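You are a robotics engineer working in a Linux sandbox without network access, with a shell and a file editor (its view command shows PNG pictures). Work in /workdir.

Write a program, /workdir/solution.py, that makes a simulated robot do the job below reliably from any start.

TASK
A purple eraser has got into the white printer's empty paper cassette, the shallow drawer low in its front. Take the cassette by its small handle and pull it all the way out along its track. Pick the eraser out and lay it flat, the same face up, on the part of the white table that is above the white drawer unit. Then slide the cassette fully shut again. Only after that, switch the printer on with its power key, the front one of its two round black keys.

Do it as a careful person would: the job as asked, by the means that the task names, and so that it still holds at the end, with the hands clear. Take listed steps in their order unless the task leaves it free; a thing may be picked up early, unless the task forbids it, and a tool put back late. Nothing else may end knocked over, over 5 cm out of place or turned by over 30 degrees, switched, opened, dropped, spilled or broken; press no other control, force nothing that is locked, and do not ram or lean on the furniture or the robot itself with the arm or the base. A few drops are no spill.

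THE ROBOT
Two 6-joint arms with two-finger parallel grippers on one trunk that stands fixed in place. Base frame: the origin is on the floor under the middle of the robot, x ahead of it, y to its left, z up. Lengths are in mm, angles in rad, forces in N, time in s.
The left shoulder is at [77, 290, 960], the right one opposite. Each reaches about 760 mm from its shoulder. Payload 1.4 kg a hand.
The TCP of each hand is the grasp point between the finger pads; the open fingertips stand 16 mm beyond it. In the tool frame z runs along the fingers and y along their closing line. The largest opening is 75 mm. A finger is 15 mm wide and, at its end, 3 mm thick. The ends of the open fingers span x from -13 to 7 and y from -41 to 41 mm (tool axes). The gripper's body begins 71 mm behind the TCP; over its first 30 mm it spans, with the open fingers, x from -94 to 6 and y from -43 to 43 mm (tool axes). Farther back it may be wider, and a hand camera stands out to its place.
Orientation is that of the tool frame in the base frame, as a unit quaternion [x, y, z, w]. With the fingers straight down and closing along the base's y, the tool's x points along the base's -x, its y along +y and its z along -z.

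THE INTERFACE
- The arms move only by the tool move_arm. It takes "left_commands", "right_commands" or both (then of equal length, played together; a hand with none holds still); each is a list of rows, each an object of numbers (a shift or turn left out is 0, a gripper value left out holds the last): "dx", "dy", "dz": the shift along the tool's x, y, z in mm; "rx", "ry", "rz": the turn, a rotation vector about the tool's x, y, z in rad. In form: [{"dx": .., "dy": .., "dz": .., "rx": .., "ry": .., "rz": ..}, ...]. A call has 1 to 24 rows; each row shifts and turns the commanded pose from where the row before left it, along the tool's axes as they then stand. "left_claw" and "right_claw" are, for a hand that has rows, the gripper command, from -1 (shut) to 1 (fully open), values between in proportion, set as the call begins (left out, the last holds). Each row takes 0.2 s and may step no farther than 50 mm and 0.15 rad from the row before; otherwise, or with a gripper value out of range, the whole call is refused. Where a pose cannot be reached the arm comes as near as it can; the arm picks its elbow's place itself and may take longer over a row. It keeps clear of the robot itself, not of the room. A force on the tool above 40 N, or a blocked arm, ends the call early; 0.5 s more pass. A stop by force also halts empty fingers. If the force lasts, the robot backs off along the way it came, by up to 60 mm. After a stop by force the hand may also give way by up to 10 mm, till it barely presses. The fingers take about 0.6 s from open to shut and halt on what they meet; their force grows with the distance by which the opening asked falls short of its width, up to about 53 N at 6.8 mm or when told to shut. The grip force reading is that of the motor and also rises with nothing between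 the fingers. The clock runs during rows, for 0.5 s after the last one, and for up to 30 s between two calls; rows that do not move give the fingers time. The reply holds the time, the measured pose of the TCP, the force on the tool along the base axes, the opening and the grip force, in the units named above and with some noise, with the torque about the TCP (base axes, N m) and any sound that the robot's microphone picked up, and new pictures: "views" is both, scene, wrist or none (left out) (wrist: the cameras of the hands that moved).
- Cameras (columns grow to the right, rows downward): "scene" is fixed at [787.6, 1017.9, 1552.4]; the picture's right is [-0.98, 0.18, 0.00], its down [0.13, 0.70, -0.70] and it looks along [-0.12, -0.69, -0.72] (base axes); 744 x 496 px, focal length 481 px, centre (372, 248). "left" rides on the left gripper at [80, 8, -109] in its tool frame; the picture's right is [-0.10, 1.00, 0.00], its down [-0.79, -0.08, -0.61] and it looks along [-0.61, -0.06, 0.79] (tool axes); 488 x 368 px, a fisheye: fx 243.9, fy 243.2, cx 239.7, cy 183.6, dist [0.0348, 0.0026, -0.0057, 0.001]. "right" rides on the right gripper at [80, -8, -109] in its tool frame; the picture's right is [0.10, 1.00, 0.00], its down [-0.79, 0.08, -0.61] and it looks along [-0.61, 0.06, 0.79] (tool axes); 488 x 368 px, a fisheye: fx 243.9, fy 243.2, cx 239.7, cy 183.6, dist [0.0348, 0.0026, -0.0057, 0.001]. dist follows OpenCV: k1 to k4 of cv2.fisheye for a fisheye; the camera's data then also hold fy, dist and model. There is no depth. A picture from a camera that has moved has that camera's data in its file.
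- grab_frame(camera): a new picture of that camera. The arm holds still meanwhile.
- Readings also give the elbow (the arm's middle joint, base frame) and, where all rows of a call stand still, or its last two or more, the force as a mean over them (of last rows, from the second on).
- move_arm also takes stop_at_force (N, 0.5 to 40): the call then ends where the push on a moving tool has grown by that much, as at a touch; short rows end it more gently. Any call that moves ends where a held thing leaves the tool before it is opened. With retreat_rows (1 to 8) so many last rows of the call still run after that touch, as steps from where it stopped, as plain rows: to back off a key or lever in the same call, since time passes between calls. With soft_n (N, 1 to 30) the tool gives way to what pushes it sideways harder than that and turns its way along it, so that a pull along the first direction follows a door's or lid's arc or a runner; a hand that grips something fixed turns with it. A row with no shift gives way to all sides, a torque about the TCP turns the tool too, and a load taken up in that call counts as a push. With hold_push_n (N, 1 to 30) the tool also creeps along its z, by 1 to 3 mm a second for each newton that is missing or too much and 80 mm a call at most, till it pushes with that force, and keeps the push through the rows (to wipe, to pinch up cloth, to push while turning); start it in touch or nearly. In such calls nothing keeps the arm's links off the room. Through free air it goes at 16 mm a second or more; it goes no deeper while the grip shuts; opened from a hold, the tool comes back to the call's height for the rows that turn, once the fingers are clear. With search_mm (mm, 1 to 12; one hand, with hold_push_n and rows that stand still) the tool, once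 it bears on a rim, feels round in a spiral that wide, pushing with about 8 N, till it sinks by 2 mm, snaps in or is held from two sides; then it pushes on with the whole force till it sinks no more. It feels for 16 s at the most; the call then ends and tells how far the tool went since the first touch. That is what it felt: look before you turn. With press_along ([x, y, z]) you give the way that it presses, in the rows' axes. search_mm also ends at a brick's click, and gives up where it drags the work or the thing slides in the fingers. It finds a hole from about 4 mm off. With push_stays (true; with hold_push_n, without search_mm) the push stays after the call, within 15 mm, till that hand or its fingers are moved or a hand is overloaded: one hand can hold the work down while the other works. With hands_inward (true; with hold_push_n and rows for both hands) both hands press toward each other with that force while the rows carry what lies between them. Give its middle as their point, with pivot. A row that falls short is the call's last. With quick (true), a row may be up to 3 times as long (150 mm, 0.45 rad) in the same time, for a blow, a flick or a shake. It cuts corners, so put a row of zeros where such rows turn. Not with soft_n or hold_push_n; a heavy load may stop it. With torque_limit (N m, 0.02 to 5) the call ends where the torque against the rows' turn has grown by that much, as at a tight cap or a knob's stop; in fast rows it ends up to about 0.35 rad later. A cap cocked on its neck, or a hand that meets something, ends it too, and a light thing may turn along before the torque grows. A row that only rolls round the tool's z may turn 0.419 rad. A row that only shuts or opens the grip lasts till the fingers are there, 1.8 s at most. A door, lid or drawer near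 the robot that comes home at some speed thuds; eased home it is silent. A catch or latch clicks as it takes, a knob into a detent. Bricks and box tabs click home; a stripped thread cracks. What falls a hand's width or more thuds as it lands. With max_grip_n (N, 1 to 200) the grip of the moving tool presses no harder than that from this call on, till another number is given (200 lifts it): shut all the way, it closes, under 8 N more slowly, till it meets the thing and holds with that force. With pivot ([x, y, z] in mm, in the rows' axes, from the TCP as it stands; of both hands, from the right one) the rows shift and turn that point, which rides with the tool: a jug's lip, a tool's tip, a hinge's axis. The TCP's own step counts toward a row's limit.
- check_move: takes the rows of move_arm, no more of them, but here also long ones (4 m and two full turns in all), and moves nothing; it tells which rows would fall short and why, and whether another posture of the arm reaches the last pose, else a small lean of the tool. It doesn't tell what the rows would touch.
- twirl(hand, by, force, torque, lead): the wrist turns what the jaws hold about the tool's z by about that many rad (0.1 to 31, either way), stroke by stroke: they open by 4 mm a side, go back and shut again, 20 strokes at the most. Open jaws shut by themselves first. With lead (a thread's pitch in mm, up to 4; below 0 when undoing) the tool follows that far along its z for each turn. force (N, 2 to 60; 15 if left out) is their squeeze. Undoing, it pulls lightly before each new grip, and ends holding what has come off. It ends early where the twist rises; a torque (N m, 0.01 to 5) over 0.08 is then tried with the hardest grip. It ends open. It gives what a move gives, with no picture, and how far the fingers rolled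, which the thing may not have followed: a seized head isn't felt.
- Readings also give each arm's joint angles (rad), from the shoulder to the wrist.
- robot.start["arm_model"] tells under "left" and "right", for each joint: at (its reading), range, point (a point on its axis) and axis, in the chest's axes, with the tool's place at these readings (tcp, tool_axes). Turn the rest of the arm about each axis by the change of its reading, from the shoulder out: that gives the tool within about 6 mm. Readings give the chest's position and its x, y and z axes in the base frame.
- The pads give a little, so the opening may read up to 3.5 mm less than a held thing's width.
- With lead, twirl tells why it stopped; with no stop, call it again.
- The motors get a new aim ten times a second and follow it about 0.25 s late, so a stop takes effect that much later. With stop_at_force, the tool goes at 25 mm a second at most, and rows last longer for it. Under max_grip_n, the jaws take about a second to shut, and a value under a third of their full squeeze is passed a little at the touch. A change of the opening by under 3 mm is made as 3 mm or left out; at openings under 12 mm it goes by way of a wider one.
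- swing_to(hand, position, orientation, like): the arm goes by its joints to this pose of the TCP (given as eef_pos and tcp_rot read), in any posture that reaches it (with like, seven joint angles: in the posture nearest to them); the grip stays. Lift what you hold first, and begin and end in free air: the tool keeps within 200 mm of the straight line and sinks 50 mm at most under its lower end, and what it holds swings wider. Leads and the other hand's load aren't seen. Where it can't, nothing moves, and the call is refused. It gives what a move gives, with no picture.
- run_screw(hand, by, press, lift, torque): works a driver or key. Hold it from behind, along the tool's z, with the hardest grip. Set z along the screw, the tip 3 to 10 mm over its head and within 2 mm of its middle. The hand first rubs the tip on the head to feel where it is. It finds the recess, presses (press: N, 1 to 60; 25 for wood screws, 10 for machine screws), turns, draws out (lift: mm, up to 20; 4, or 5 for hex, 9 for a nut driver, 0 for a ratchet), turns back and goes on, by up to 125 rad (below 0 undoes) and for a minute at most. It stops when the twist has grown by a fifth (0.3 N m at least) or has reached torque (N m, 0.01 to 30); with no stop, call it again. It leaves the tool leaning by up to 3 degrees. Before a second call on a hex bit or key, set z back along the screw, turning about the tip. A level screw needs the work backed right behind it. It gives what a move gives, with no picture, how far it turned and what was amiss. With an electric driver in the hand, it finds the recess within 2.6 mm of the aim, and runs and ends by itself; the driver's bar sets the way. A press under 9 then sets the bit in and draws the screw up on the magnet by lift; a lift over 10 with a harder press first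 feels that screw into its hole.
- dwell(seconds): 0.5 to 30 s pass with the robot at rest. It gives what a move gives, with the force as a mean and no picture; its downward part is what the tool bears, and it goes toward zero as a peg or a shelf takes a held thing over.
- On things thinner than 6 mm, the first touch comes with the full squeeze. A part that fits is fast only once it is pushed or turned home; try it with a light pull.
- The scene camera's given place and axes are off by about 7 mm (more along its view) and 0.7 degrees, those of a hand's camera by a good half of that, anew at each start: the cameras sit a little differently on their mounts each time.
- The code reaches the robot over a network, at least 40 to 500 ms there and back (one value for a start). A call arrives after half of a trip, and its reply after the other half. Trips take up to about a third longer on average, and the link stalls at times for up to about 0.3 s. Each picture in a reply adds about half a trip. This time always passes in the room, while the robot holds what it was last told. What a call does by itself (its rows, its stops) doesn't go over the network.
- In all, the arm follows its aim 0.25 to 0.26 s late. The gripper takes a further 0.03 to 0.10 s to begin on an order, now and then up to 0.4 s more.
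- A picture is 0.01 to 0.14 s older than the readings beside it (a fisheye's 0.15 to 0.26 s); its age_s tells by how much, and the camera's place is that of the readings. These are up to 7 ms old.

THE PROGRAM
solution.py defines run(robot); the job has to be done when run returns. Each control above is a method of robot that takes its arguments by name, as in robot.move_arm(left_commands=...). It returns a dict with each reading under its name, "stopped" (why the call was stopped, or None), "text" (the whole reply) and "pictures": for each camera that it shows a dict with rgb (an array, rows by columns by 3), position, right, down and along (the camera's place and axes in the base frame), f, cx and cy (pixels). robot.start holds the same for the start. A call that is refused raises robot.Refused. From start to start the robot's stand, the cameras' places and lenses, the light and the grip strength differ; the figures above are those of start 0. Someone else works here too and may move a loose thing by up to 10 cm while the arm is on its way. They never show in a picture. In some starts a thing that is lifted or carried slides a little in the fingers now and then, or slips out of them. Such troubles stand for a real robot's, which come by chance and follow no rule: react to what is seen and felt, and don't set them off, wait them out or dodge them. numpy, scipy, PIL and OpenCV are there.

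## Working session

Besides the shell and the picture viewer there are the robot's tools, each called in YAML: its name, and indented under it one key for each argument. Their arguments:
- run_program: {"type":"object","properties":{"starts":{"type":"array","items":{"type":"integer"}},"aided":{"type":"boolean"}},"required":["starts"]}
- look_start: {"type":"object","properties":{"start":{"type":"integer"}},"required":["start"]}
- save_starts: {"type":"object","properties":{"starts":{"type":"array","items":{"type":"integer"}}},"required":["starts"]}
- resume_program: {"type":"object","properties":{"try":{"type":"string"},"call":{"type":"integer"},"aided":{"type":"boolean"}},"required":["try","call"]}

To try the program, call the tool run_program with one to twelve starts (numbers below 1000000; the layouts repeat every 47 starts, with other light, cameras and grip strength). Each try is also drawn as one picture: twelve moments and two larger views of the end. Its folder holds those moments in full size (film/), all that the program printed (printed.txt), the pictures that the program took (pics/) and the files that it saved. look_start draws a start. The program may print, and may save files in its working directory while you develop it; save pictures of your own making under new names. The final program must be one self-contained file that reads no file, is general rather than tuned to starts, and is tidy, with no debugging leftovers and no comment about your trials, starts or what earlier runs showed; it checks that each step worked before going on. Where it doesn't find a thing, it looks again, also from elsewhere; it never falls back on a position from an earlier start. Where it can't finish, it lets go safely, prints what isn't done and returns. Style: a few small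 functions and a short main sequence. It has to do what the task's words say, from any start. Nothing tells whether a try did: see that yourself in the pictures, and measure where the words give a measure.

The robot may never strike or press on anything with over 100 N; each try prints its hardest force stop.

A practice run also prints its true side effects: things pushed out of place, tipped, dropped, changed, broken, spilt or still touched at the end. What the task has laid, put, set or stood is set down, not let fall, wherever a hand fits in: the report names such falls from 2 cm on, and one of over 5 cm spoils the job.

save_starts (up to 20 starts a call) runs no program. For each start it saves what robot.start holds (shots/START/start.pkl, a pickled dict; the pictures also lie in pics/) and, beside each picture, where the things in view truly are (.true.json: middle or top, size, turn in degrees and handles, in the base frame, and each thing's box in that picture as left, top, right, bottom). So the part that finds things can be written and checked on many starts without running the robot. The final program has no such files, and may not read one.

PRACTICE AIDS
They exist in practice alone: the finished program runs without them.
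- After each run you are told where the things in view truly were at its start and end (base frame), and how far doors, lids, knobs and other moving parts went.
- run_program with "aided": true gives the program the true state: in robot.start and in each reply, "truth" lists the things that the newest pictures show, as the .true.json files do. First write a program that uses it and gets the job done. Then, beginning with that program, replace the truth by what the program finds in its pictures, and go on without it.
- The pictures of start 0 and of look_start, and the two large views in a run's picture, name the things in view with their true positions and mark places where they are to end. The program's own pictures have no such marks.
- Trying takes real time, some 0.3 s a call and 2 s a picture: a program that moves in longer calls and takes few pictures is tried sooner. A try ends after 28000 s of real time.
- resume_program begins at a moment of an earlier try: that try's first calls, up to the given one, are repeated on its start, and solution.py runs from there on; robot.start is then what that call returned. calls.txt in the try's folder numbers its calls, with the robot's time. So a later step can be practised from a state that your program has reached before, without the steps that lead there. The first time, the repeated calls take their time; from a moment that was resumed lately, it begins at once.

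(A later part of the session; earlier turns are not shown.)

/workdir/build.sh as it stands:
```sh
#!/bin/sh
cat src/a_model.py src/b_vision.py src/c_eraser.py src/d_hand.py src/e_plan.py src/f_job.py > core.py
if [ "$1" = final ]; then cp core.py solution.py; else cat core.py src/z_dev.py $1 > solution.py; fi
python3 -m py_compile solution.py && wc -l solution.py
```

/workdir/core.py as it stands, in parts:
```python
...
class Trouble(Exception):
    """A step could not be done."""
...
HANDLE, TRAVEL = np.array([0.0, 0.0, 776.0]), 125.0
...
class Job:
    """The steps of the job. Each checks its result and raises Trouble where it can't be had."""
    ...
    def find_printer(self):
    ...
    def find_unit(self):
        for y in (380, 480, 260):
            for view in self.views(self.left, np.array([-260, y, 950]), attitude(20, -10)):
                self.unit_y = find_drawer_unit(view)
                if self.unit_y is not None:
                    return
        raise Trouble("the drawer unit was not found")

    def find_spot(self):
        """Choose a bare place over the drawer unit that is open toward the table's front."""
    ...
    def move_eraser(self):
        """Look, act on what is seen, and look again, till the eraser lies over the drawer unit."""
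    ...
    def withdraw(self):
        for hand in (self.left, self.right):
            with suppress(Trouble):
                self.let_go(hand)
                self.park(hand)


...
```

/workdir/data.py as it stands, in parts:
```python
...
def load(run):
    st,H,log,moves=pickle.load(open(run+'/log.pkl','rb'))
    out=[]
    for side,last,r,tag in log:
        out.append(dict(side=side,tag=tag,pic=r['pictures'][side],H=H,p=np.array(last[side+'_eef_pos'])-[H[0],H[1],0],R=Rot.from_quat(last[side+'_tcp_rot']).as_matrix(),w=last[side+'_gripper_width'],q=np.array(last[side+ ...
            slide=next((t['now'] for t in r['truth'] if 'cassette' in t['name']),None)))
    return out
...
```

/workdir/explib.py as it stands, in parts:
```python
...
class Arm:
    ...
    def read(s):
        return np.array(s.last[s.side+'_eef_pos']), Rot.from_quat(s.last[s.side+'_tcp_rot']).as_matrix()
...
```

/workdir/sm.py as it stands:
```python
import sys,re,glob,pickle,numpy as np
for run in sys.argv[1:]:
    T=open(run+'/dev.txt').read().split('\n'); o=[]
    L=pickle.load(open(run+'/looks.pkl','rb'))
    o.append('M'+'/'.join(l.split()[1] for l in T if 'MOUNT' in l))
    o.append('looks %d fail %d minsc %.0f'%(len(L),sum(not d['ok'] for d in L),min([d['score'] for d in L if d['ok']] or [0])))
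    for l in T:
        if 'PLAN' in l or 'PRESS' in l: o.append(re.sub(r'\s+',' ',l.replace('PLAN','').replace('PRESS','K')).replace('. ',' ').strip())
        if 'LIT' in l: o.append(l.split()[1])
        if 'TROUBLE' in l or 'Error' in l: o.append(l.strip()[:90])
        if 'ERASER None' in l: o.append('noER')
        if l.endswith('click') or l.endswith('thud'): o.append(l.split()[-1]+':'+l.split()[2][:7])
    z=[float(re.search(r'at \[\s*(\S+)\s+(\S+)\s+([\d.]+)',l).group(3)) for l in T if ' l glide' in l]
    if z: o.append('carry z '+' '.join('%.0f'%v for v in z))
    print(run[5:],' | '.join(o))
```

```bash
cd /workdir && python sm.py runs/028_start12871; n=$(grep -n PLAN runs/028_start12871/dev.txt | head -1 | cut -d: -f1); sed -n "$((n-2)),$((n+26))p" runs/028_start12871/dev.txt | cut -c1-165; awk '$1>=52 && $1<=100 {printf "%s ", $2}' runs/027_start12871/calls.txt; echo; cat runs/027_start12871/pics/060_right.json | head -c 700
```

```text
028_start12871 M0.96/0.96 | looks 19 fail 0 minsc 34 | [ -3 -21.] 276 right [36 1 -5 0 0 13 1.] to [-52 32.] 1s | [-43 37.] 323 left [ 42 -37 0 0 0 0 0.] to [ 10 552.] 0s | click:run_cas | K right [ 53 106 832.] 54 | -0.234 | click:sink_to | -0.4 | carry z 813 791 788 793 789 800 791
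   LOOK 8 True 168.0 0.78 x [-611.6  146.7  -11. ] [2.  4.  2.7] 125.6 moved [ 3.8  8.8 -1. ] [2.3 0.3 0.1]
   ERASER Eraser(foot=array([ -3.4, -21. , 769. ]), yaw=np.float64(276.08841474495676), lettered=np.True_)
   PLAN [ -3. -21.] 276 right [36.  1. -5.  0.  0. 13.  1.] to [-52.  32.] 1s
81.3 l park<try_moving cmd [-37.4 371.1   8.9] got [-154.3  342.6   34.1] at [-275.2  444.2  947.2] F [-0. -2. -0.] w 75.0 0.1 el 2.016  
83.8 r pick<try_moving cmd [ 261.   146.6 -123. ] got [286.7 145.8 -45.8] at [  0.1 -17.6 913.5] F [-11.  -3.  -0.] w 75.0 0.0 el 1.408  
85.4 r pick<try_moving cmd [ -4.8   0.4 -66.1] got [ -4.   -0.2 -63.6] at [ -3.9 -17.8 849.9] F [-5. -2.  1.] w 75.0 0.1 el 1.407  
   LOOK 9 True 59.0 0.91 x [-616.2  131.8   -1.9] [-1.5 -0.1  0.2] 125.0 moved [ 0.2 -0.7 -0.2] [ 0.3 -0.3  0.1]
   ERASER Eraser(foot=array([ -3.1, -19.7, 769. ]), yaw=np.float64(276.10633764829686), lettered=np.True_)
88.2 r line_up<pick cmd [-2.8  2.8  1.1] got [-3.6  1.2 -1.7] at [ -7.2 -17.9 848.2] F [-10.  -4.   2.] w 75.0 0.1 el 1.403  
89.3 r line_up<pick cmd [0.4 1.5 1.1] got [0.1 2.3 0.4] at [ -7.1 -15.6 848.6] F [-8. -3.  0.] w 75.0 0.1 el 1.398  
90.3 r line_up<pick cmd [ 0.4 -0.8  1.1] got [0.5 0.3 0.8] at [ -6.6 -15.3 849.4] F [4. 0. 0.] w 75.0 0.0 el 1.398  
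91.4 r line_up<pick cmd [ 0.1 -1.   1.1] got [ 1.  -0.6  0.3] at [ -5.6 -15.9 849.7] F [-2. -0.  0.] w 75.0 0.0 el 1.398  
92.5 r line_up<pick cmd [-0.9 -0.4  1.1] got [-0.8 -0.8 -0.9] at [ -6.4 -16.7 848.8] F [3. 0. 0.] w 75.0 0.1 el 1.401  
93.9 r sink_to<pick cmd [ -4.3  -1.3 -21.7] got [ -4.8  -1.5 -14.1] at [-11.2 -18.2 834.7] F [-4. -0.  2.] w 75.0 0.1 el 1.41  
95.1 r sink_to<pick cmd [ -2.9  -0.9 -13.2] got [ -4.1  -1.5 -14.5] at [-15.3 -19.7 820.2] F [-3. -1.  2.] w 75.0 0.1 el 1.408  
96.2 r sink_to<pick cmd [-1.1 -0.3 -4.5] got [-1.5  0.8 -4.9] at [-16.8 -18.9 815.3] F [ 1. -0.  1.] w 75.0 0.0 el 1.408  
97.2 r sink_to<pick cmd [-0.7 -0.2 -2.7] got [-0.6 -1.5 -3. ] at [-17.4 -20.4 812.3] F [-6. -2.  2.] w 75.0 0.0 el 1.407  
98.3 r line_up<pick cmd [2.4 1.6 0.2] got [ 1.7  1.2 -0.7] at [-15.7 -19.2 811.6] F [-6. -2.  2.] w 75.0 0.0 el 1.405  
99.8 r sink_to<pick cmd [ -3.   -0.9 -11.4] got [-1.5 -0.1 -9.3] at [-17.2 -19.3 802.3] F [-7. -1.  2.] w 75.0 0.0 el 1.407  
100.8 r sink_to<pick cmd [-1.6 -0.5 -5.8] got [-2.6 -1.3 -7.8] at [-19.8 -20.6 794.5] F [-4. -1.  1.] w 75.0 0.0 el 1.407  
101.9 r sink_to<pick cmd [-0.5 -0.2 -1.9] got [-0.5  1.3  0. ] at [-20.3 -19.3 794.5] F [-3. -1.  1.] w 75.0 0.2 el 1.407  
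103.0 r sink_to<pick cmd [-0.5 -0.2 -1.9] got [-0.4 -1.4 -1.4] at [-20.7 -20.7 793.1] F [-2. -1.  2.] w 75.0 0.2 el 1.407  
104.3 r pick<try_moving cmd [-2.2 -0.5 -7.5] got [-1.6 -0.9 -6.9] at [-22.3 -21.6 786.2] F [4. 2. 0.] w 75.0 0.1 el 1.393  
105.4 r pick<try_moving cmd [ 3.7  0.8 -0.6] got [ 1.4  0.1 -0.8] at [-20.9 -21.5 785.4] F [-9. -2.  3.] w 75.0 0.0 el 1.382  
106.6 r pick<try_moving cmd [6.5 1.2 0.2] got [8.3 3.3 0.4] at [-12.6 -18.2 785.8] F [-2. -1.  0.] w 75.0 0.0 el 1.321  
107.7 r pick<try_moving cmd [ 2.5 -1.7 -0.2] got [ 0.2 -1.4 -0.3] at [-12.4 -19.6 785.5] F [-9. -2.  3.] w 75.0 0.1 el 1.306  
108.7 r sink_to<pick cmd [-0.3 -0.1 -0.9] got [0. 0. 0.] at [-12.4 -19.6 785.5] F [-6. -2.  2.] w 75.0 0.0 el 1.306  
109.7 r sink_to<pick cmd [-0.3 -0.1 -0.9] got [ 0.   0.2 -0.1] at [-12.4 -19.4 785.4] F [-6. -2.  3.] w 75.0 0.0 el 1.306  
112.1 r grip<pick cmd [0. 0. 0.] got [0.2 0.  0.1] at [-12.2 -19.4 785.5] F [-8. -2.  3.] w 61.9 28.6 el 1.304  
96.8 97.9 98.9 100.2 101.3 102.6 103.8 105.1 106.1 107.2 108.3 109.4 112.3 114.5 117.9 120.6 121.6 126.5 129.8 131.4 132.4 134.7 135.9 137.2 138.4 139.6 141.1 142.4 143.4 144.6 145.6 146.8 147.9 149.1 150.1 151.2 152.3 153.4 154.4 157.4 159.7 163.1 165.8 166.8 171.8 175.1 176.8 177.9 180.6 
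{"position": [583.5, -293.3, 876.9], "right": [-0.9695, 0.1786, -0.1681], "down": [-0.1335, 0.1906, 0.9725], "along": [0.2057, 0.9653, -0.161], "f": 243.9, "cx": 239.7, "cy": 183.6, "fy": 243.2, "dist": [0.0348, 0.0026, -0.0057, 0.001], "model": "fisheye", "age_s": 0.213}
```

```bash
cd /workdir && sed -n 38,48p runs/027_start12871/calls.txt | tr '\n' ';'; echo; cat > x_resume.py <<'E'

_tm = Job.try_moving
_N = [0]
def _limited(self, e):
    _N[0] += 1
    if _N[0] > LIMIT: raise Trouble("enough")
    return _tm(self, e)
Job.try_moving = _limited
LIMIT = 1
def _resumed(robot):
    first = pickle.load(open("/workdir/shots/12871/start.pkl", "rb")) if False else None
    print(sorted(k for k in robot.start if "left" not in k and "right" not in k), list(robot.start["pictures"]))
    job = Job(robot)
    job.slide = TRAVEL
    job.find_printer(); job.find_unit(); job.find_spot()
    try:
        job.move_eraser()
    except Trouble:
        job.withdraw()
_run = _resumed
E
./build.sh x_resume.py; ls runs/027_start12871/pics | sed -n 26,32p
```

```text
38 67.2 s move_arm;39 69.8 s move_arm;40 73.6 s move_arm;41 76.5 s move_arm;42 77.5 s move_arm;43 82.4 s move_arm;44 85.8 s move_arm;45 87.5 s move_arm;46 88.7 s move_arm;47 90.9 s move_arm;48 92.4 s move_arm;
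1165 solution.py
049_right.png
054_left.json
054_left.png
060_right.json
060_right.png
087_left.json
087_left.png
```

resume_program:
  try: "027_start12871"
  call: 44

```text
start 12871: the program ran to its end; ended at 86 s after 0 calls; force stops 0; side effects: none; picture: runs/029_start12871/film.png
truly, at the start (base frame, mm): printer paper cassette middle [700.0, -133.0, 770.0], slid to 0.0 (shut 0.0, open 125.0); white table top [700.0, 380.0, 757.0], turned -90.0 degrees; printer power key middle [674.0, -25.0, 817.0], slid to -0.0 (shut 0.0, open 2.0); roll end cap middle [532.0, -552.0, 908.0], turned -90.0 degrees; roll end cap middle [531.0, -686.0, 917.0], turned -90.0 degrees; roll end cap middle [529.0, -691.0, 857.0], turned -90.0 degrees; hole punch lever middle [660.0, 162.0, 815.0], turned to -0.0 degrees (shut 0.0, open 16.0); roll end cap middle [532.0, -740.0, 973.0], turned -90.0 degrees; roll end cap middle [536.0, -746.0, 911.0], turned -90.0 degrees; roll end cap middle [542.0, -744.0, 1027.0], turned -90.0 degrees; hole punch middle [670.0, 160.0, 776.0], turned -100.0 degrees
truly, at the end (base frame, mm): printer paper cassette middle [575.0, -133.0, 770.0], slid to 125.0 (shut 0.0, open 125.0); eraser middle [596.0, -174.0, 775.0], turned -90.0 degrees; white table top [700.0, 380.0, 757.0], turned -90.0 degrees; printer power key middle [674.0, -25.0, 817.0], slid to -0.0 (shut 0.0, open 2.0); printer lid middle [733.0, -270.0, 842.0], turned to -0.0 degrees (shut 0.0, open 85.0); printer print key middle [714.0, -25.0, 831.0], slid to -0.0 (shut 0.0, open 2.0); transfer printer middle [745.0, -244.0, 813.0], turned -90.0 degrees; hole punch lever middle [660.0, 162.0, 815.0], turned to -0.0 degrees (shut 0.0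, open 16.0); hole punch middle [670.0, 160.0, 776.0], turned -100.0 degrees; glitter gold vinyl roll middle [696.0, -552.0, 908.0], turned -90.0 degrees; roll end cap middle [532.0, -552.0, 908.0], turned -90.0 degrees; pale vinyl roll middle [713.0, -551.0, 965.0], turned -90.0 degrees; transfer printer cord middle [869.0, 116.0, 790.0]; matt red vinyl roll middle [708.0, -555.0, 851.0], turned -90.0 degrees; pearl vinyl roll middle [718.0, -552.0, 1018.0], turned -90.0 degrees; gloss black vinyl roll middle [720.0, -561.0, 786.0], turned -90.0 degrees
truly, parts that move: printer paper cassette slides from 0 (shut) to 125 (open) mm: 0 at the start, 0 to 125 on the way, 125 at the end; printer power key slides from 0 (shut) to 2 (open) mm: -0 at the start, -0 to -0 on the way, -0 at the end; hole punch lever turns from 0 (shut) to 16 (open) degrees: -0 at the start, -0 to -0 on the way, -0 at the end; printer print key slides from 0 (shut) to 2 (open) mm: -0 at the start, -0 to -0 on the way, -0 at the end; stapler arm turns from 0 (shut) to 9 (open) degrees: -0 at the start, -0 to -0 on the way, -0 at the end; printer lid turns from 0 (shut) to 85 (open) degrees: -0 at the start, -0 to -0 on the way, -0 at the end; top white drawer unit drawer slides from 0 (shut) to 265 (open) mm: 0 at the start, 0 to 0 on the way, 0 at the end; swatch book cover turns from 0 (shut) to 180 (open) degrees: -0 at the start, -0 to -0 on the way, -0 at the end
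['arm_model', 'chest axes', 'chest position', 'pictures', 'stopped', 't', 'text'] []
e 1158, in _resumed
    job = Job(robot)
  File "solution.py", line 828, in __init__
    self.left, self.right = Hand(robot, "left"), Hand(robot, "right")
                            ~~~~^^^^^^^^^^^^^^^
  File "solution.py", line 534, in __init__
    shot, (position, axes) = robot.start["pictures"][side], self.read_pose()
                             ~~~~~~~~~~~~~~~~~~~~~~~^^^^^^
KeyError: 'left'
```

```bash
cd /workdir && python - <<'E'
s=open('x_resume.py').read()
a=s.index('    first = pickle'); b=s.index('    job = Job(robot)')
s=s[:a]+'''    r = robot.move_arm(left_commands=[{"dx": 0.0}], right_commands=[{"dx": 0.0}], views="wrist")
    robot.start.update({k: v for k, v in r.items() if k != "arm_model"})
'''+s[b:]
open('x_resume.py','w').write(s)
E
./build.sh x_resume.py
```

```text
1165 solution.py
```

resume_program:
  try: "027_start12871"
  call: 44

```text
start 12871: the program ran to its end; ended at 171 s after 48 calls; force stops 0; side effects: none; picture: runs/030_start12871/film.png
truly, at the start (base frame, mm): printer paper cassette middle [700.0, -133.0, 770.0], slid to 0.0 (shut 0.0, open 125.0); white table top [700.0, 380.0, 757.0], turned -90.0 degrees; printer power key middle [674.0, -25.0, 817.0], slid to -0.0 (shut 0.0, open 2.0); roll end cap middle [532.0, -552.0, 908.0], turned -90.0 degrees; roll end cap middle [531.0, -686.0, 917.0], turned -90.0 degrees; roll end cap middle [529.0, -691.0, 857.0], turned -90.0 degrees; hole punch lever middle [660.0, 162.0, 815.0], turned to -0.0 degrees (shut 0.0, open 16.0); roll end cap middle [532.0, -740.0, 973.0], turned -90.0 degrees; roll end cap middle [536.0, -746.0, 911.0], turned -90.0 degrees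; roll end cap middle [542.0, -744.0, 1027.0], turned -90.0 degrees; hole punch middle [670.0, 160.0, 776.0], turned -100.0 degrees
truly, at the end (base frame, mm): printer paper cassette middle [575.0, -133.0, 770.0], slid to 125.0 (shut 0.0, open 125.0); eraser middle [596.0, -174.0, 775.0], turned -90.0 degrees; white table top [700.0, 380.0, 757.0], turned -90.0 degrees; printer power key middle [674.0, -25.0, 817.0], slid to -0.0 (shut 0.0, open 2.0); roll end cap middle [532.0, -552.0, 908.0], turned -90.0 degrees; roll end cap middle [534.0, -604.0, 909.0], turned -90.0 degrees; hole punch lever middle [660.0, 162.0, 815.0], turned to -0.0 degrees (shut 0.0, open 16.0); hole punch middle [670.0, 160.0, 776.0], turned -100.0 degrees; printer lid middle [733.0, -270.0, 842.0], turned to -0.0 degrees (shut 0.0, open 85.0); roll end cap middle [531.0, -686.0, 917.0], turned -90.0 degrees; stapler arm middle [750.0, 348.0, 798.0], turned to -0.0 degrees (shut 0.0, open 9.0)
truly, parts that move: printer paper cassette slides from 0 (shut) to 125 (open) mm: 0 at the start, 0 to 125 on the way, 125 at the end; printer power key slides from 0 (shut) to 2 (open) mm: -0 at the start, -0 to -0 on the way, -0 at the end; hole punch lever turns from 0 (shut) to 16 (open) degrees: -0 at the start, -0 to -0 on the way, -0 at the end; printer lid turns from 0 (shut) to 85 (open) degrees: -0 at the start, -0 to -0 on the way, -0 at the end; printer print key slides from 0 (shut) to 2 (open) mm: -0 at the start, -0 to -0 on the way, -0 at the end; stapler arm turns from 0 (shut) to 9 (open) degrees: -0 at the start, -0 to -0 on the way, -0 at the end; top white drawer unit drawer slides from 0 (shut) to 265 (open) mm: 0 at the start, 0 to 0 on the way, 0 at the end; swatch book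 cover turns from 0 (shut) to 180 (open) degrees: -0 at the start, -0 to -0 on the way, -0 at the end
trouble: the fingers don't get down beside the eraser
trouble: enough
```

```bash
cd /workdir && n=$(grep -n PLAN runs/030_start12871/dev.txt | head -1 | cut -d: -f1); sed -n "$((n-1)),$((n+32))p" runs/030_start12871/dev.txt | cut -c1-165
```

```text
   ERASER Eraser(foot=array([-19.1, -42. , 769. ]), yaw=np.float64(269.55980376295054), lettered=np.True_)
   PLAN [-19. -42.] 270 right [ 39.  75. -15. -15.   0.   0.   0.] to [-52.  32.] 2s
126.6 l park<try_moving cmd [-46.  374.   15.9] got [-158.7  343.5   45.2] at [-274.2  443.1  948.1] F [ 0.  1. -2.] w 75.0 0.0 el 1.997  
130.0 r pick<try_moving cmd [ 262.8  -47.3 -131.2] got [289.7 132.8 -41.6] at [  3.1 -31.9 915. ] F [-12.  -0.  -2.] w 45.0 0.0 el 1.044  
131.7 r pick<try_moving cmd [ -4.4  -0.1 -67.7] got [ -7.9  -1.1 -68.8] at [ -4.8 -33.  846.2] F [-4. -0.  1.] w 45.0 0.0 el 1.009  
   LOOK 6 False 30.0 0.58 x [-614.9  118.3    2.7] [-1.3  0.5  1.6] 125.1 moved [  0.4 -13.1   4.9] [0.5 0.4 1.1]
   ERASER Eraser(foot=array([-20.5, -42.9, 769. ]), yaw=np.float64(270.84470475459756), lettered=np.True_)
135.2 r line_up<pick cmd [-1.2 -0.4  1.1] got [0.2 0.5 0.6] at [ -4.4 -32.3 847.3] F [7. 0. 1.] w 45.0 0.1 el 1.005  
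136.4 r line_up<pick cmd [-1.3 -0.9  1.1] got [-3.5 -0.4 -7.9] at [ -7.9 -32.7 839.4] F [10. -1. -1.] w 45.0 0.0 el 1.049  
137.8 r sink_to<pick cmd [ -3.6  -0.4 -16.1] got [-1.1  0.  -2.7] at [ -9.  -32.7 836.7] F [-2. -1.  2.] w 45.0 0.0 el 1.054  
139.0 r sink_to<pick cmd [ -3.3  -0.4 -14.5] got [ -3.1  -0.6 -14.6] at [-12.1 -33.3 822.1] F [ 0. -0.  1.] w 45.0 0.0 el 1.054  
140.1 r sink_to<pick cmd [-1.5 -0.2 -5.7] got [-2.1 -0.2 -6.5] at [-14.2 -33.5 815.6] F [-3. -1.  1.] w 45.0 0.0 el 1.054  
141.1 r sink_to<pick cmd [-0.8 -0.1 -3. ] got [ 0.4  0.1 -0.4] at [-13.8 -33.4 815.2] F [ 0. -1.  2.] w 45.0 0.1 el 1.056  
142.1 r sink_to<pick cmd [-0.7 -0.1 -2.7] got [-3.3 -1.  -7.6] at [-17.1 -34.4 807.6] F [-8. -0.  1.] w 45.0 0.2 el 1.054  
143.1 r line_up<pick cmd [2.  0.1 1.1] got [2.2 0.4 0.5] at [-14.9 -34.  808.1] F [-12.  -0.   0.] w 45.0 0.1 el 1.037  
144.4 r sink_to<pick cmd [-2.6 -0.3 -9.3] got [ 0.1  0.9 -1.6] at [-14.8 -33.1 806.5] F [4. 0. 2.] w 45.0 0.0 el 1.021  
145.7 r sink_to<pick cmd [-2.4 -0.3 -8.4] got [ 1.1  0.3 -1.7] at [-13.7 -32.8 804.8] F [1. 0. 3.] w 45.0 0.1 el 1.016  
146.8 r sink_to<pick cmd [-2.1 -0.3 -7.4] got [ 0.3  0.8 -1.2] at [-13.4 -32.  803.6] F [ 1. -1.  3.] w 45.0 0.0 el 1.018  
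147.8 r sink_to<pick cmd [-1.9 -0.2 -6.6] got [ 0.7  3.1 -3.5] at [-12.7 -28.9 800.1] F [-7.  0.  5.] w 45.0 0.1 el 1.019  
149.2 r sink_to<pick cmd [-1.3 -0.2 -4.5] got [-0.2  1.6 -1.4] at [-12.9 -27.3 798.7] F [-12.  -1.   7.] w 45.0 0.1 el 1.025  
150.5 r sink_to<pick cmd [-2.5 -0.3 -8.5] got [ 0.2 -0.1 -1.2] at [-12.7 -27.4 797.5] F [-12.  -0.   6.] w 45.0 0.2 el 1.014  
151.8 r sink_to<pick cmd [-2.3 -0.3 -7.8] got [ 0.2 -0.1 -1.4] at [-12.5 -27.5 796.1] F [-12.   0.   9.] w 45.0 0.0 el 1.014  
152.8 r sink_to<pick cmd [-2.1 -0.3 -6.9] got [-0.2  1.2 -1.5] at [-12.7 -26.3 794.6] F [-8. -1. 11.] w 44.8 0.0 el 1.016  
153.9 r sink_to<pick cmd [-1.9 -0.2 -6. ] got [ 0.   0.3 -0.2] at [-12.7 -26.  794.4] F [-4.  0. 12.] w 44.8 0.0 el 1.012  
   TROUBLE the fingers don't get down beside the eraser
154.9 r pick<try_moving cmd [0. 0. 0.] got [-0.1  0.   0. ] at [-12.8 -26.  794.4] F [-4. -0. 13.] w 44.8 0.0 el 1.012  
157.5 r rise_to<let_go cmd [25.1  2.9 85.7] got [-1.4 -3.3 19.1] at [-14.2 -29.3 813.5] F [-1.  0. -3.] w 45.0 0.1 el 1.007  
159.8 r rise_to<let_go cmd [17.2  2.1 66.6] got [14.9 -0.7 66.9] at [  0.7 -30.  880.4] F [ 3.  0. -1.] w 45.0 0.1 el 1.021  
163.0 r park<try_moving cmd [-151.9 -261.3    6.1] got [-280.1 -135.4   83.6] at [-279.4 -165.4  964. ] F [ 3.  1. -1.] w 75.0 0.1 el 1.955  
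165.7 l look_from<sightings cmd [ 241.  -273.2 -101.2] got [ 151.  -353.4  -35.6] at [-123.2   89.7  912.5] F [ 2. -1.  0.] w 75.0 0.1 el 1.326  
   LOOK 7 True 168.0 0.78 x [-611.8  145.5  -12.3] [2.1 4.  2.9] 125.0 moved [ 0.6  0.7 -0.3] [0.  0.1 0.1]
   ERASER Eraser(foot=array([-18.8, -42.4, 769. ]), yaw=np.float64(269.9351887708669), lettered=np.True_)
   TROUBLE enough
169.8 l park<withdraw cmd [-33.4 380.1   1.4] got [-151.4  357.6   33.9] at [-274.3  447.5  945.9] F [ 2. -0.  2.] w 75.0 0.1 el 2.011  
```

```bash
cd /workdir; cat src/e_plan.py; cat build.sh; cat x_resume.py src/x_resume.py 2>/dev/null
```

```text
# ---------------------------------------------------------------- choosing a grasp

FINGERTIP = np.array([(7.4, 0, 12), (3, 0, 15.3), (-3, 0, 16), (-10, 0, 11)])
FINGER_RIDGE = np.vstack([np.linspace((7.4, 2, 12), (7.8, 6.3, -15), 8),
                          np.linspace((7.8, 6.3, -15), (7.8, 22, -56), 9),
                          np.linspace((7.4, 0, 12), (7.8, 0, -56), 16),
                          np.linspace((-10, 2, 11), (-83, 18, -56), 24)])
PAD, PAD_SIDE, CAMERA_BODY = np.array([(0, 0, 12), (7.4, 0, 12), (89, 0, -121)])
TRAY_MIDDLE, RELAY_SPOT = np.array([-45.0, 0, TRAY_FLOOR]), np.array([-52.0, 32, TRAY_FLOOR])
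RELAY_YAW, LANE_X, LANE_YAW, LAY_YAW, PRINTER_END = -40, -50.0, -35, 0, 170


def pose_at(foot, pitch, yaw):
    """The pose in which the middle of the pads is over the point foot and the fingertips just clear it."""
    axes = attitude(pitch, yaw)
    return foot - np.r_[axes[:2] @ PAD, (FINGERTIP @ axes[2]).min() - 1.5], axes


def has_room(position, axes, opening, slide, margin=2):
    """Whether the fingers, the gap between them and the camera keep clear of printer, cassette and table."""
    ridge, things = FINGER_RIDGE + Y * opening / 2, [*PRINTER, LID_LIP, *cassette_walls(slide)]
    gap = FINGERTIP[0] + np.outer(np.linspace(-0.5, 0.5, 15), Y * opening)
    fingers = position + np.vstack([ridge, gap, ridge * [1, -1, 1]]) @ axes.T
    return distance(fingers, things).min() > margin and distance(position + axes @ CAMERA_BODY, [TABLE, *things]) > 18


def far_edge(middle, yaw):
    """The greatest x of the eraser."""
    return middle[0] + np.abs(heading(yaw)[:2]) @ [ERASER_LENGTH, ERASER_WIDTH] / 2


class Grasp(namedtuple("Grasp", "hand pitch yaw skew short aside run_up by_ends")):
    """A grasp by the eraser's ends or across it, askew at first and off its middle by short and aside.

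    Where the fingers can't come straight down, they go in level over the last run_up mm.
    """

    @property
    def width(self):
        return ERASER_LENGTH if self.by_ends else ERASER_WIDTH

    @property
    def opening(self):
        angle = np.radians(abs(self.skew))
        return min(self.width / np.cos(angle) + 24 * np.tan(angle) + 16, 75)

    @property
    def cost(self):
        return (abs(self.skew) * (1 + 2 * self.by_ends) + abs(self.pitch - 39) + 25 * self.by_ends
                + 0.3 * abs(self.yaw) + 2 * abs(self.short) + 15 * abs(self.aside))

    def taking(self, foot, back=0):
        ahead = heading(self.yaw - self.skew)
        return pose_at(foot - (self.short + back) * ahead + self.aside * np.cross(Z, ahead), self.pitch, self.yaw)

    def holding(self, foot, yaw):
        return pose_at(foot - self.short * heading(yaw), self.pitch, yaw)

    def overhang(self, position):
        """How far, with the hand at that position, the held eraser reaches in under the printer's front."""
        middle = position + attitude(self.pitch, self.yaw) @ PAD + self.short * heading(self.yaw)
        return max(far_edge(middle, self.yaw + 90 * self.by_ends) - 8, 0) * (middle[1] < PRINTER_END)

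    def reaches(self, pose, slide, least_bend):
        return has_room(*pose, self.opening, slide, 1) and self.hand.bend(*pose) > least_bend

    def sinks_to(self, pose, slide):
        return all(has_room(*self.hand.raised(*pose, by), self.opening, slide) for by in (0, 10, 22, 36))


def grasps(hand, eraser):
    """All the grasps worth trying with that hand."""
    run_up = max(far_edge(eraser.foot, eraser.yaw) + 2, 0) * (eraser.foot[1] < PRINTER_END)
    across = [*product([0, 2], range(-30, 31, 5), (0, -15, 15, 22), (0, -4, 4)),
              *product([0, 2], (-38, 38), [18], (0, -4, 4))]
    by_ends = product([1, 3], (-10, -5, 0, 5, 10), (0, -4, -8, -12, 4, 8, 11), (0, -4, 4))
    for (quarter, skew, short, aside), pitch in product([*across, *by_ends], range(27, 61, 3)):
        yaw = (eraser.yaw + 90 * quarter + skew + 180) % 360 - 180
        if abs(yaw) < 100 and (quarter % 2 == 0 or abs(short) + 0.6 * abs(skew) <= 12):
            yield Grasp(hand, pitch, yaw, skew, short, aside, run_up, quarter % 2)


def moves(left, right, eraser, spot):
    """(grasp, target, yaw there): straight to the spot, else to where the eraser is easier to take."""
    choices = sorted([*grasps(left, eraser), *grasps(right, eraser)], key=lambda grasp: grasp.cost)
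    firm = [grasp for grasp in choices if grasp.aside == 0 and abs(grasp.short) <= (4 if grasp.by_ends else 15)]
    relayed, centred = (np.linalg.norm(eraser.foot - place) < 15 for place in (RELAY_SPOT, TRAY_MIDDLE))
    yield from ((grasp, spot, LAY_YAW) for grasp in firm if grasp.hand is left and grasp.pitch < 55)
    if not relayed:
        yield from ((grasp, RELAY_SPOT, RELAY_YAW + 90 * grasp.by_ends) for grasp in firm if grasp.hand is right)
    yield from ((grasp, spot, LAY_YAW) for grasp in firm if grasp.hand is left)
    if not relayed and not centred:
        yield from ((grasp, TRAY_MIDDLE + grasp.short * heading(grasp.yaw), grasp.yaw) for grasp in choices)


def plan_move(left, right, eraser, spot, slide):
    """The first of the moves that has room and is within reach at both its ends, or None."""
    for least_bend in (0.9, 0.7):
        for grasp, target, yaw in moves(left, right, eraser, spot):
            if grasp.reaches(grasp.taking(eraser.foot), slide, least_bend) \
                    and grasp.reaches(grasp.holding(target, yaw), slide, least_bend) \
                    and grasp.sinks_to(grasp.taking(eraser.foot, grasp.run_up), slide) \
                    and grasp.sinks_to(grasp.holding(target, yaw), slide):
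                return grasp, target, yaw
    return None


def plan_swing(eraser):
    """Tool axes and places with which the side of the shut fingertips, set beside the eraser's inner end,
    holds it against the cassette's side wall and draws that end round toward the robot."""
    side = np.copysign(1, eraser.foot[1])
    along = heading(eraser.yaw) * np.copysign(1, side * heading(eraser.yaw)[1])
    front, axes = side * np.cross(Z, along), attitude(52, 0, 90 * side)
    end = eraser.foot - along * ERASER_LENGTH / 2 + 8 * Z
    corner = end + along * ERASER_LENGTH + front * ERASER_WIDTH / 2
    pivot, angle = np.r_[corner[0], side * TRAY_SIDE, corner[2]], np.arcsin(along[0])
    beside = np.r_[min(end[0], 26), end[1] - (7 + ERASER_WIDTH / 2 * abs(along[0])) * side, end[2]]
    arc = [pivot - (ERASER_LENGTH - 8) * (np.sin(a) * X + side * np.cos(a) * Y)
           for a in np.linspace(angle + 0.1, 0.9, 5)]
    path = [*np.linspace(np.r_[min(end[0] - 20, -10), beside[1:]], beside, 4), np.r_[beside[0], arc[0][1:]], *arc]
    return axes, path - axes @ PAD_SIDE


def plan_press(left, right):
    """The hand, and the pose in which its shut fingertips touch the power key."""
    for least_bend, pitch, (hand, yaw) in product((1.0, 0.85, 0.7), range(39, 70, 3), ((left, -22), (right, 22))):
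        axes = attitude(pitch, yaw)
        position = POWER_KEY - min(FINGERTIP @ axes.T, key=lambda tip: tip[2])
        if hand.bend(position, axes) > least_bend and has_room(position + 3 * Z, axes, 0, 0):
            return hand, (position, axes)
    raise Trouble("no hand reaches the power key")
#!/bin/sh
cat src/a_model.py src/b_vision.py src/c_eraser.py src/d_hand.py src/e_plan.py src/f_job.py > core.py
if [ "$1" = final ]; then cp core.py solution.py; else cat core.py src/z_dev.py $1 > solution.py; fi
python3 -m py_compile solution.py && wc -l solution.py

_tm = Job.try_moving
_N = [0]
def _limited(self, e):
    _N[0] += 1
    if _N[0] > LIMIT: raise Trouble("enough")
    return _tm(self, e)
Job.try_moving = _limited
LIMIT = 1
def _resumed(robot):
    r = robot.move_arm(left_commands=[{"dx": 0.0}], right_commands=[{"dx": 0.0}], views="wrist")
    robot.start.update({k: v for k, v in r.items() if k != "arm_model"})
    job = Job(robot)
    job.slide = TRAVEL
    job.find_printer(); job.find_unit(); job.find_spot()
    try:
        job.move_eraser()
    except Trouble:
        job.withdraw()
_run = _resumed
```

```bash
cd /workdir; cat src/f_job.py
```

```text
# ---------------------------------------------------------------- the job

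HANDLE_AXES = attitude(45, 0, 90)
SURVEYS = [((440, -60, 935), attitude(40, 0, 85)), ((420, -20, 950), attitude(25)),
           ((420, -170, 950), attitude(25)), ((380, 30, 980), attitude(30, 15, 85)),
           ((380, -220, 980), attitude(30, 0, 85))]
OTHER_STANDPOINTS = np.array([(0, 0, 0), (-20, 15, 15), (-15, -20, 30), (-40, 0, 45)])


class Job:
    """The steps of the job. Each checks its result and raises Trouble where it can't be had."""

    def __init__(self, robot):
        self.left, self.right = Hand(robot, "left"), Hand(robot, "right")
        self.slide, self.table, self.unit_y, self.spot = 0.0, TableMap(), None, None

    def views(self, hand, position, axes, **options):
        """Views of the desk from that pose and, as more are wanted, from others near by."""
        for offset in OTHER_STANDPOINTS:
            hand.move(position + offset, axes, **options)
            view = hand.look(self.slide)
            if view.located:
                yield view

    def look_from(self, hand, position, axes, **options):
        for view in self.views(hand, position, axes, **options):
            return view
        raise Trouble(f"the {hand.side} camera can't make out the printer")

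    def park(self, hand):
        hand.rise_to(880)
        home = np.array([330, 300 * hand.outward, 960]) + hand.error[:3]
        hand.move(home, attitude(15), opening=75)

    def find_printer(self):
        self.left.calibrate()
        self.park(self.left)
        self.right.calibrate()
        for position, axes in SURVEYS:
            self.right.move(position + self.right.error[:3], axes)
            view = self.right.look(self.slide)
            if view.located:
                self.left.error[:2], self.slide = view.x[:2], view.x[6]
                return self.park(self.right)
        raise Trouble("the printer was not found")

    def find_unit(self):
        for y in (380, 480, 260):
            for view in self.views(self.left, np.array([-260, y, 950]), attitude(20, -10)):
                self.unit_y = find_drawer_unit(view)
                if self.unit_y is not None:
                    return
        raise Trouble("the drawer unit was not found")

    def find_spot(self):
        """Choose a bare place over the drawer unit that is open toward the table's front."""
        places = [np.array([x, self.unit_y + y, TABLE_TOP]) for x in (-5, 10, 25) for y in range(-160, 161, 10)]

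        def room(place):
            return self.table.room(place, np.r_[LANE_X, place[1:]])

        for count, y in enumerate((60, -20, -100, 20, -60, 100), 1):
            self.table.add(self.look_from(self.left, np.array([-95, self.unit_y + y, 905]), attitude(35, -5)))
            self.spot = max(places, key=lambda place: min(room(place), 50) - 0.02 * place[1] - 0.2 * abs(place[0] - 10))
            if count >= 3 and room(self.spot) > 50 - 3 * count:
                return
        raise Trouble("there is no bare place on the table above the drawer unit")

    def look_at_handle(self, back):
        position = HANDLE - self.slide * X - back * HANDLE_AXES[:, 2]
        self.slide = self.look_from(self.right, position, HANDLE_AXES, opening=19).x[6].clip(0, TRAVEL)

    def take_handle(self):
        self.look_at_handle(45)
        for back in (32, 20, 12, 6):
            self.right.move(HANDLE - self.slide * X - back * HANDLE_AXES[:, 2], HANDLE_AXES, step=6)
        self.right.grip(0)
        if not 2.5 < self.right.opening < 9:
            raise Trouble("the handle was missed")

    def run_cassette(self, goal):
        """With the handle held, draw the cassette along its track till it meets the stop.

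        One step that gets nowhere shows the outer stop, once the joints' play is taken up; the catch needs several.
        """
        hand, length = self.right, abs(goal - self.slide)
        way, start, origin = X * np.sign(self.slide - goal), self.right.position, self.slide
        gone, idle = 0.0, 0
        try:
            hand.shift(way * max(length - 6, 0), step=9)
            for _ in range(12):
                before = (hand.position - start) @ way
                hand.shift(4 * way, step=2)
                gone = (hand.position - start) @ way
                idle = idle + 1 if gone - before < 1.2 and gone > length - 3 else 0
                home = hand.clicked if goal == 0 else idle > 0 and gone > 2
                if home or idle > 3 or hand.opening < 2.5 or gone > length + 3:
                    break
            hand.shift(-3 * way)
        finally:
            self.slide = np.clip(origin - (hand.position - start)[0], 0, TRAVEL)

    def set_cassette(self, goal):
        """Slide the cassette by its handle till a picture shows it that far out."""
        hand = self.right
        self.park(self.left)
        hand.move(HANDLE - self.slide * X + [-90, 0, 130], HANDLE_AXES)
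        self.look_at_handle(90)
        for _ in range(4):
            with suppress(Trouble):
                self.take_handle()
                self.run_cassette(goal)
            hand.grip(19)
            hand.shift(-25 * HANDLE_AXES[:, 2], step=8)
            self.look_at_handle(70)
            if abs(self.slide - goal) < 2:
                return self.park(hand)
        raise Trouble(f"the cassette stands {abs(self.slide - goal):.0f} mm short of its stop")

    def sightings(self, near):
        """The eraser as seen from one standpoint after another, first from the one nearest to that place."""
        stands = [((-120, 90, 905), -45), ((-110, 230, 900), -25), ((-90, self.spot[1] - 40, 900), -5)]
        stands.sort(key=lambda stand: abs(stand[0][1] - near[1]))
        for offset, (position, yaw) in product(OTHER_STANDPOINTS, stands):
            view = self.look_from(self.left, position + offset, attitude(38, yaw), opening=75)
            self.slide = min(view.x[6], TRAVEL)
            eraser = find_eraser(view)
            if eraser:
                yield eraser

    def pick(self, grasp, eraser):
        """Check from close by that the eraser still lies there, then grip it."""
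        hand, back = grasp.hand, grasp.run_up
        hand.move(*hand.raised(*grasp.taking(eraser.foot, back), 120), opening=grasp.opening)
        hand.move(*hand.raised(*grasp.taking(eraser.foot, back), 62), step=20)
        now = find_eraser(hand.look(self.slide))
        if not now or np.linalg.norm(now.foot - eraser.foot) > 8 or abs(heading(now.yaw) @ heading(eraser.yaw)) < 0.98:
            raise Trouble("the eraser has been moved")
        (start, axes), (position, _) = grasp.taking(now.foot, back), grasp.taking(now.foot)
        hand.hover(start, axes)
        try:
            for place in np.linspace(start, position, 4) if back > 2 else []:
                hand.move(place + Z, axes, step=4)
            hand.sink_to(position[2])
            if np.linalg.norm(hand.position - position) > 6:
                raise Trouble("the fingers don't get down beside the eraser")
            hand.grip(0, 30)
        finally:
            hand.shift(start - position + 0.25 * back * Z, step=5)

    def swing_out(self, eraser):
        """Turn an eraser that lies too far in or too near a wall, so that the fingers fit round its end."""
        hand, (axes, path) = self.right, plan_swing(eraser)
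        hand.move(*hand.raised(path[0], axes, 120), opening=0)
        self.look_from(hand, *hand.raised(path[0], axes, 62), step=20)
        hand.hover(path[0], axes)
        try:
            for place in path:
                hand.move(place, axes, step=4)
        finally:
            hand.shift(-15 * axes[:, 0] - 15 * axes[:, 2], step=5)

    def route(self, source, target, yaw):
        """Feet and yaws along which the eraser is carried: low along the table's front, if that is bare."""
        over_rim = TRAY_RIM + 12
        if target[2] == TRAY_FLOOR:
            return [(np.r_[target[:2], over_rim], yaw)]
        first, last = np.array([LANE_X, max(source[1], 135), over_rim]), np.r_[LANE_X, target[1:]]
        height = TABLE_TOP + (18 if self.table.room(first, last) > 15 else 100)
        route = [(first, LANE_YAW)] if source[1] < 135 else []
        for y in np.linspace(first[1], last[1], 2 + int(abs(last[1] - first[1]) / 90))[1:]:
            route.append((np.array([LANE_X, y, height]), np.interp(y - last[1], (-200, 0), (LANE_YAW, yaw))))
        return route + [(target + 18 * Z, yaw)]

    def carry(self, grasp, source, target, yaw):
        """Draw the held eraser clear of the printer, lift it and bring it to just over the target."""
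        hand = grasp.hand
        for _ in range(3):
            if grasp.overhang(hand.position) > 2:
                hand.shift(-grasp.overhang(hand.position) * X, step=5)
        lift = TRAY_RIM + 12 if source[1] < PRINTER_END else TABLE_TOP + 18
        hand.rise_to(grasp.taking(np.r_[source[:2], lift])[0][2])
        for waypoint in self.route(source, target, yaw):
            if abs(hand.opening - grasp.width) > 8:
                raise Trouble("the eraser is not in the hand")
            hand.glide(*grasp.holding(*waypoint))
        hand.hover(*grasp.holding(target, yaw))

    def let_go(self, hand):
        """Set down what the fingers hold, open them and rise."""
        if hand.opening > 8 and hand.reply[hand.side + "_grip_force"] > 8:
            with suppress(Trouble):
                hand.sink_to(TABLE_TOP - 5, gentle=True)
            hand.grip(min(hand.opening + 16, 75))
        hand.rise_to(880)

    def lies_on_spot(self, eraser):
        x, y, z = eraser.foot
        return z == TABLE_TOP and x > TABLE_FRONT + 56 and abs(y - self.unit_y) < UNIT_WIDTH / 2 - 50

    def try_moving(self, eraser):
        """Take the eraser to the spot, or at least to where it is easier to take; gives where the hand let go."""
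        move = plan_move(self.left, self.right, eraser, self.spot, self.slide)
        if not move and (eraser.foot[2] != TRAY_FLOOR or eraser.foot[0] < TRAY_MIDDLE[0]):
            raise Trouble("no hand can get a grip on the eraser where it lies")
        hand = move[0].hand if move else self.right
        if hand is self.right:
            self.park(self.left)
        with suppress(Trouble):
            if move:
                self.pick(move[0], eraser)
                self.carry(move[0], eraser.foot, *move[1:])
            else:
                self.swing_out(eraser)
        self.let_go(hand)
        position = hand.position
        if hand is self.right:
            self.park(hand)
        return position

    def move_eraser(self):
        """Look, act on what is seen, and look again, till the eraser lies over the drawer unit."""
        near, lettered = HANDLE, False
        for _ in range(10):
            sightings = self.sightings(near)
            eraser = next(sightings, None)
            if eraser and self.lies_on_spot(eraser):
                if lettered and not eraser.lettered and not any(again.lettered for again in sightings):
                    raise Trouble("the eraser has turned over")
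                return
            if self.slide < TRAVEL - 10:
                self.set_cassette(TRAVEL)
            elif eraser:
                near, lettered = self.try_moving(eraser), lettered or eraser.lettered
            else:
                raise Trouble("the eraser is nowhere to be seen lying flat")
        raise Trouble("the eraser could not be laid on the table")

    def switch_on(self):
        """Press the power key till the display is lit. The key toggles, so each press ends at its click."""
        hand, (position, axes) = plan_press(self.left, self.right)
        self.look_from(hand, position + [-80, 0, 90], axes, opening=0)
        above = hand.raised(position, axes, 55)
        blank = display_tone(self.look_from(hand, *above, step=20))
        for _ in range(5):
            with suppress(Trouble):
                hand.hover(position, axes)
                hand.sink_to(position[2] - 10, press=90, gentle=True)
            hand.rise_to(position[2] + 40)
            if abs(display_tone(self.look_from(hand, *above, step=20)) - blank) > 0.045:
                return self.park(hand)
        raise Trouble("the display stays blank")

    def withdraw(self):
        for hand in (self.left, self.right):
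            with suppress(Trouble):
                self.let_go(hand)
                self.park(hand)


def run(robot):
    job = Job(robot)
    steps = [("find the printer", job.find_printer),
             ("find the drawer unit", job.find_unit),
             ("find a place for the eraser", job.find_spot),
             ("pull the cassette out", lambda: job.set_cassette(TRAVEL)),
             ("lay the eraser on the table", job.move_eraser),
             ("shut the cassette", lambda: job.set_cassette(0.0)),
             ("switch the printer on", job.switch_on)]
    for number, (_, step) in enumerate(steps):
        try:
            step()
        except Trouble as trouble:
            job.withdraw()
            print(f"Stopped because {trouble}. Not done:", ", ".join(name for name, _ in steps[number:]))
            return
```

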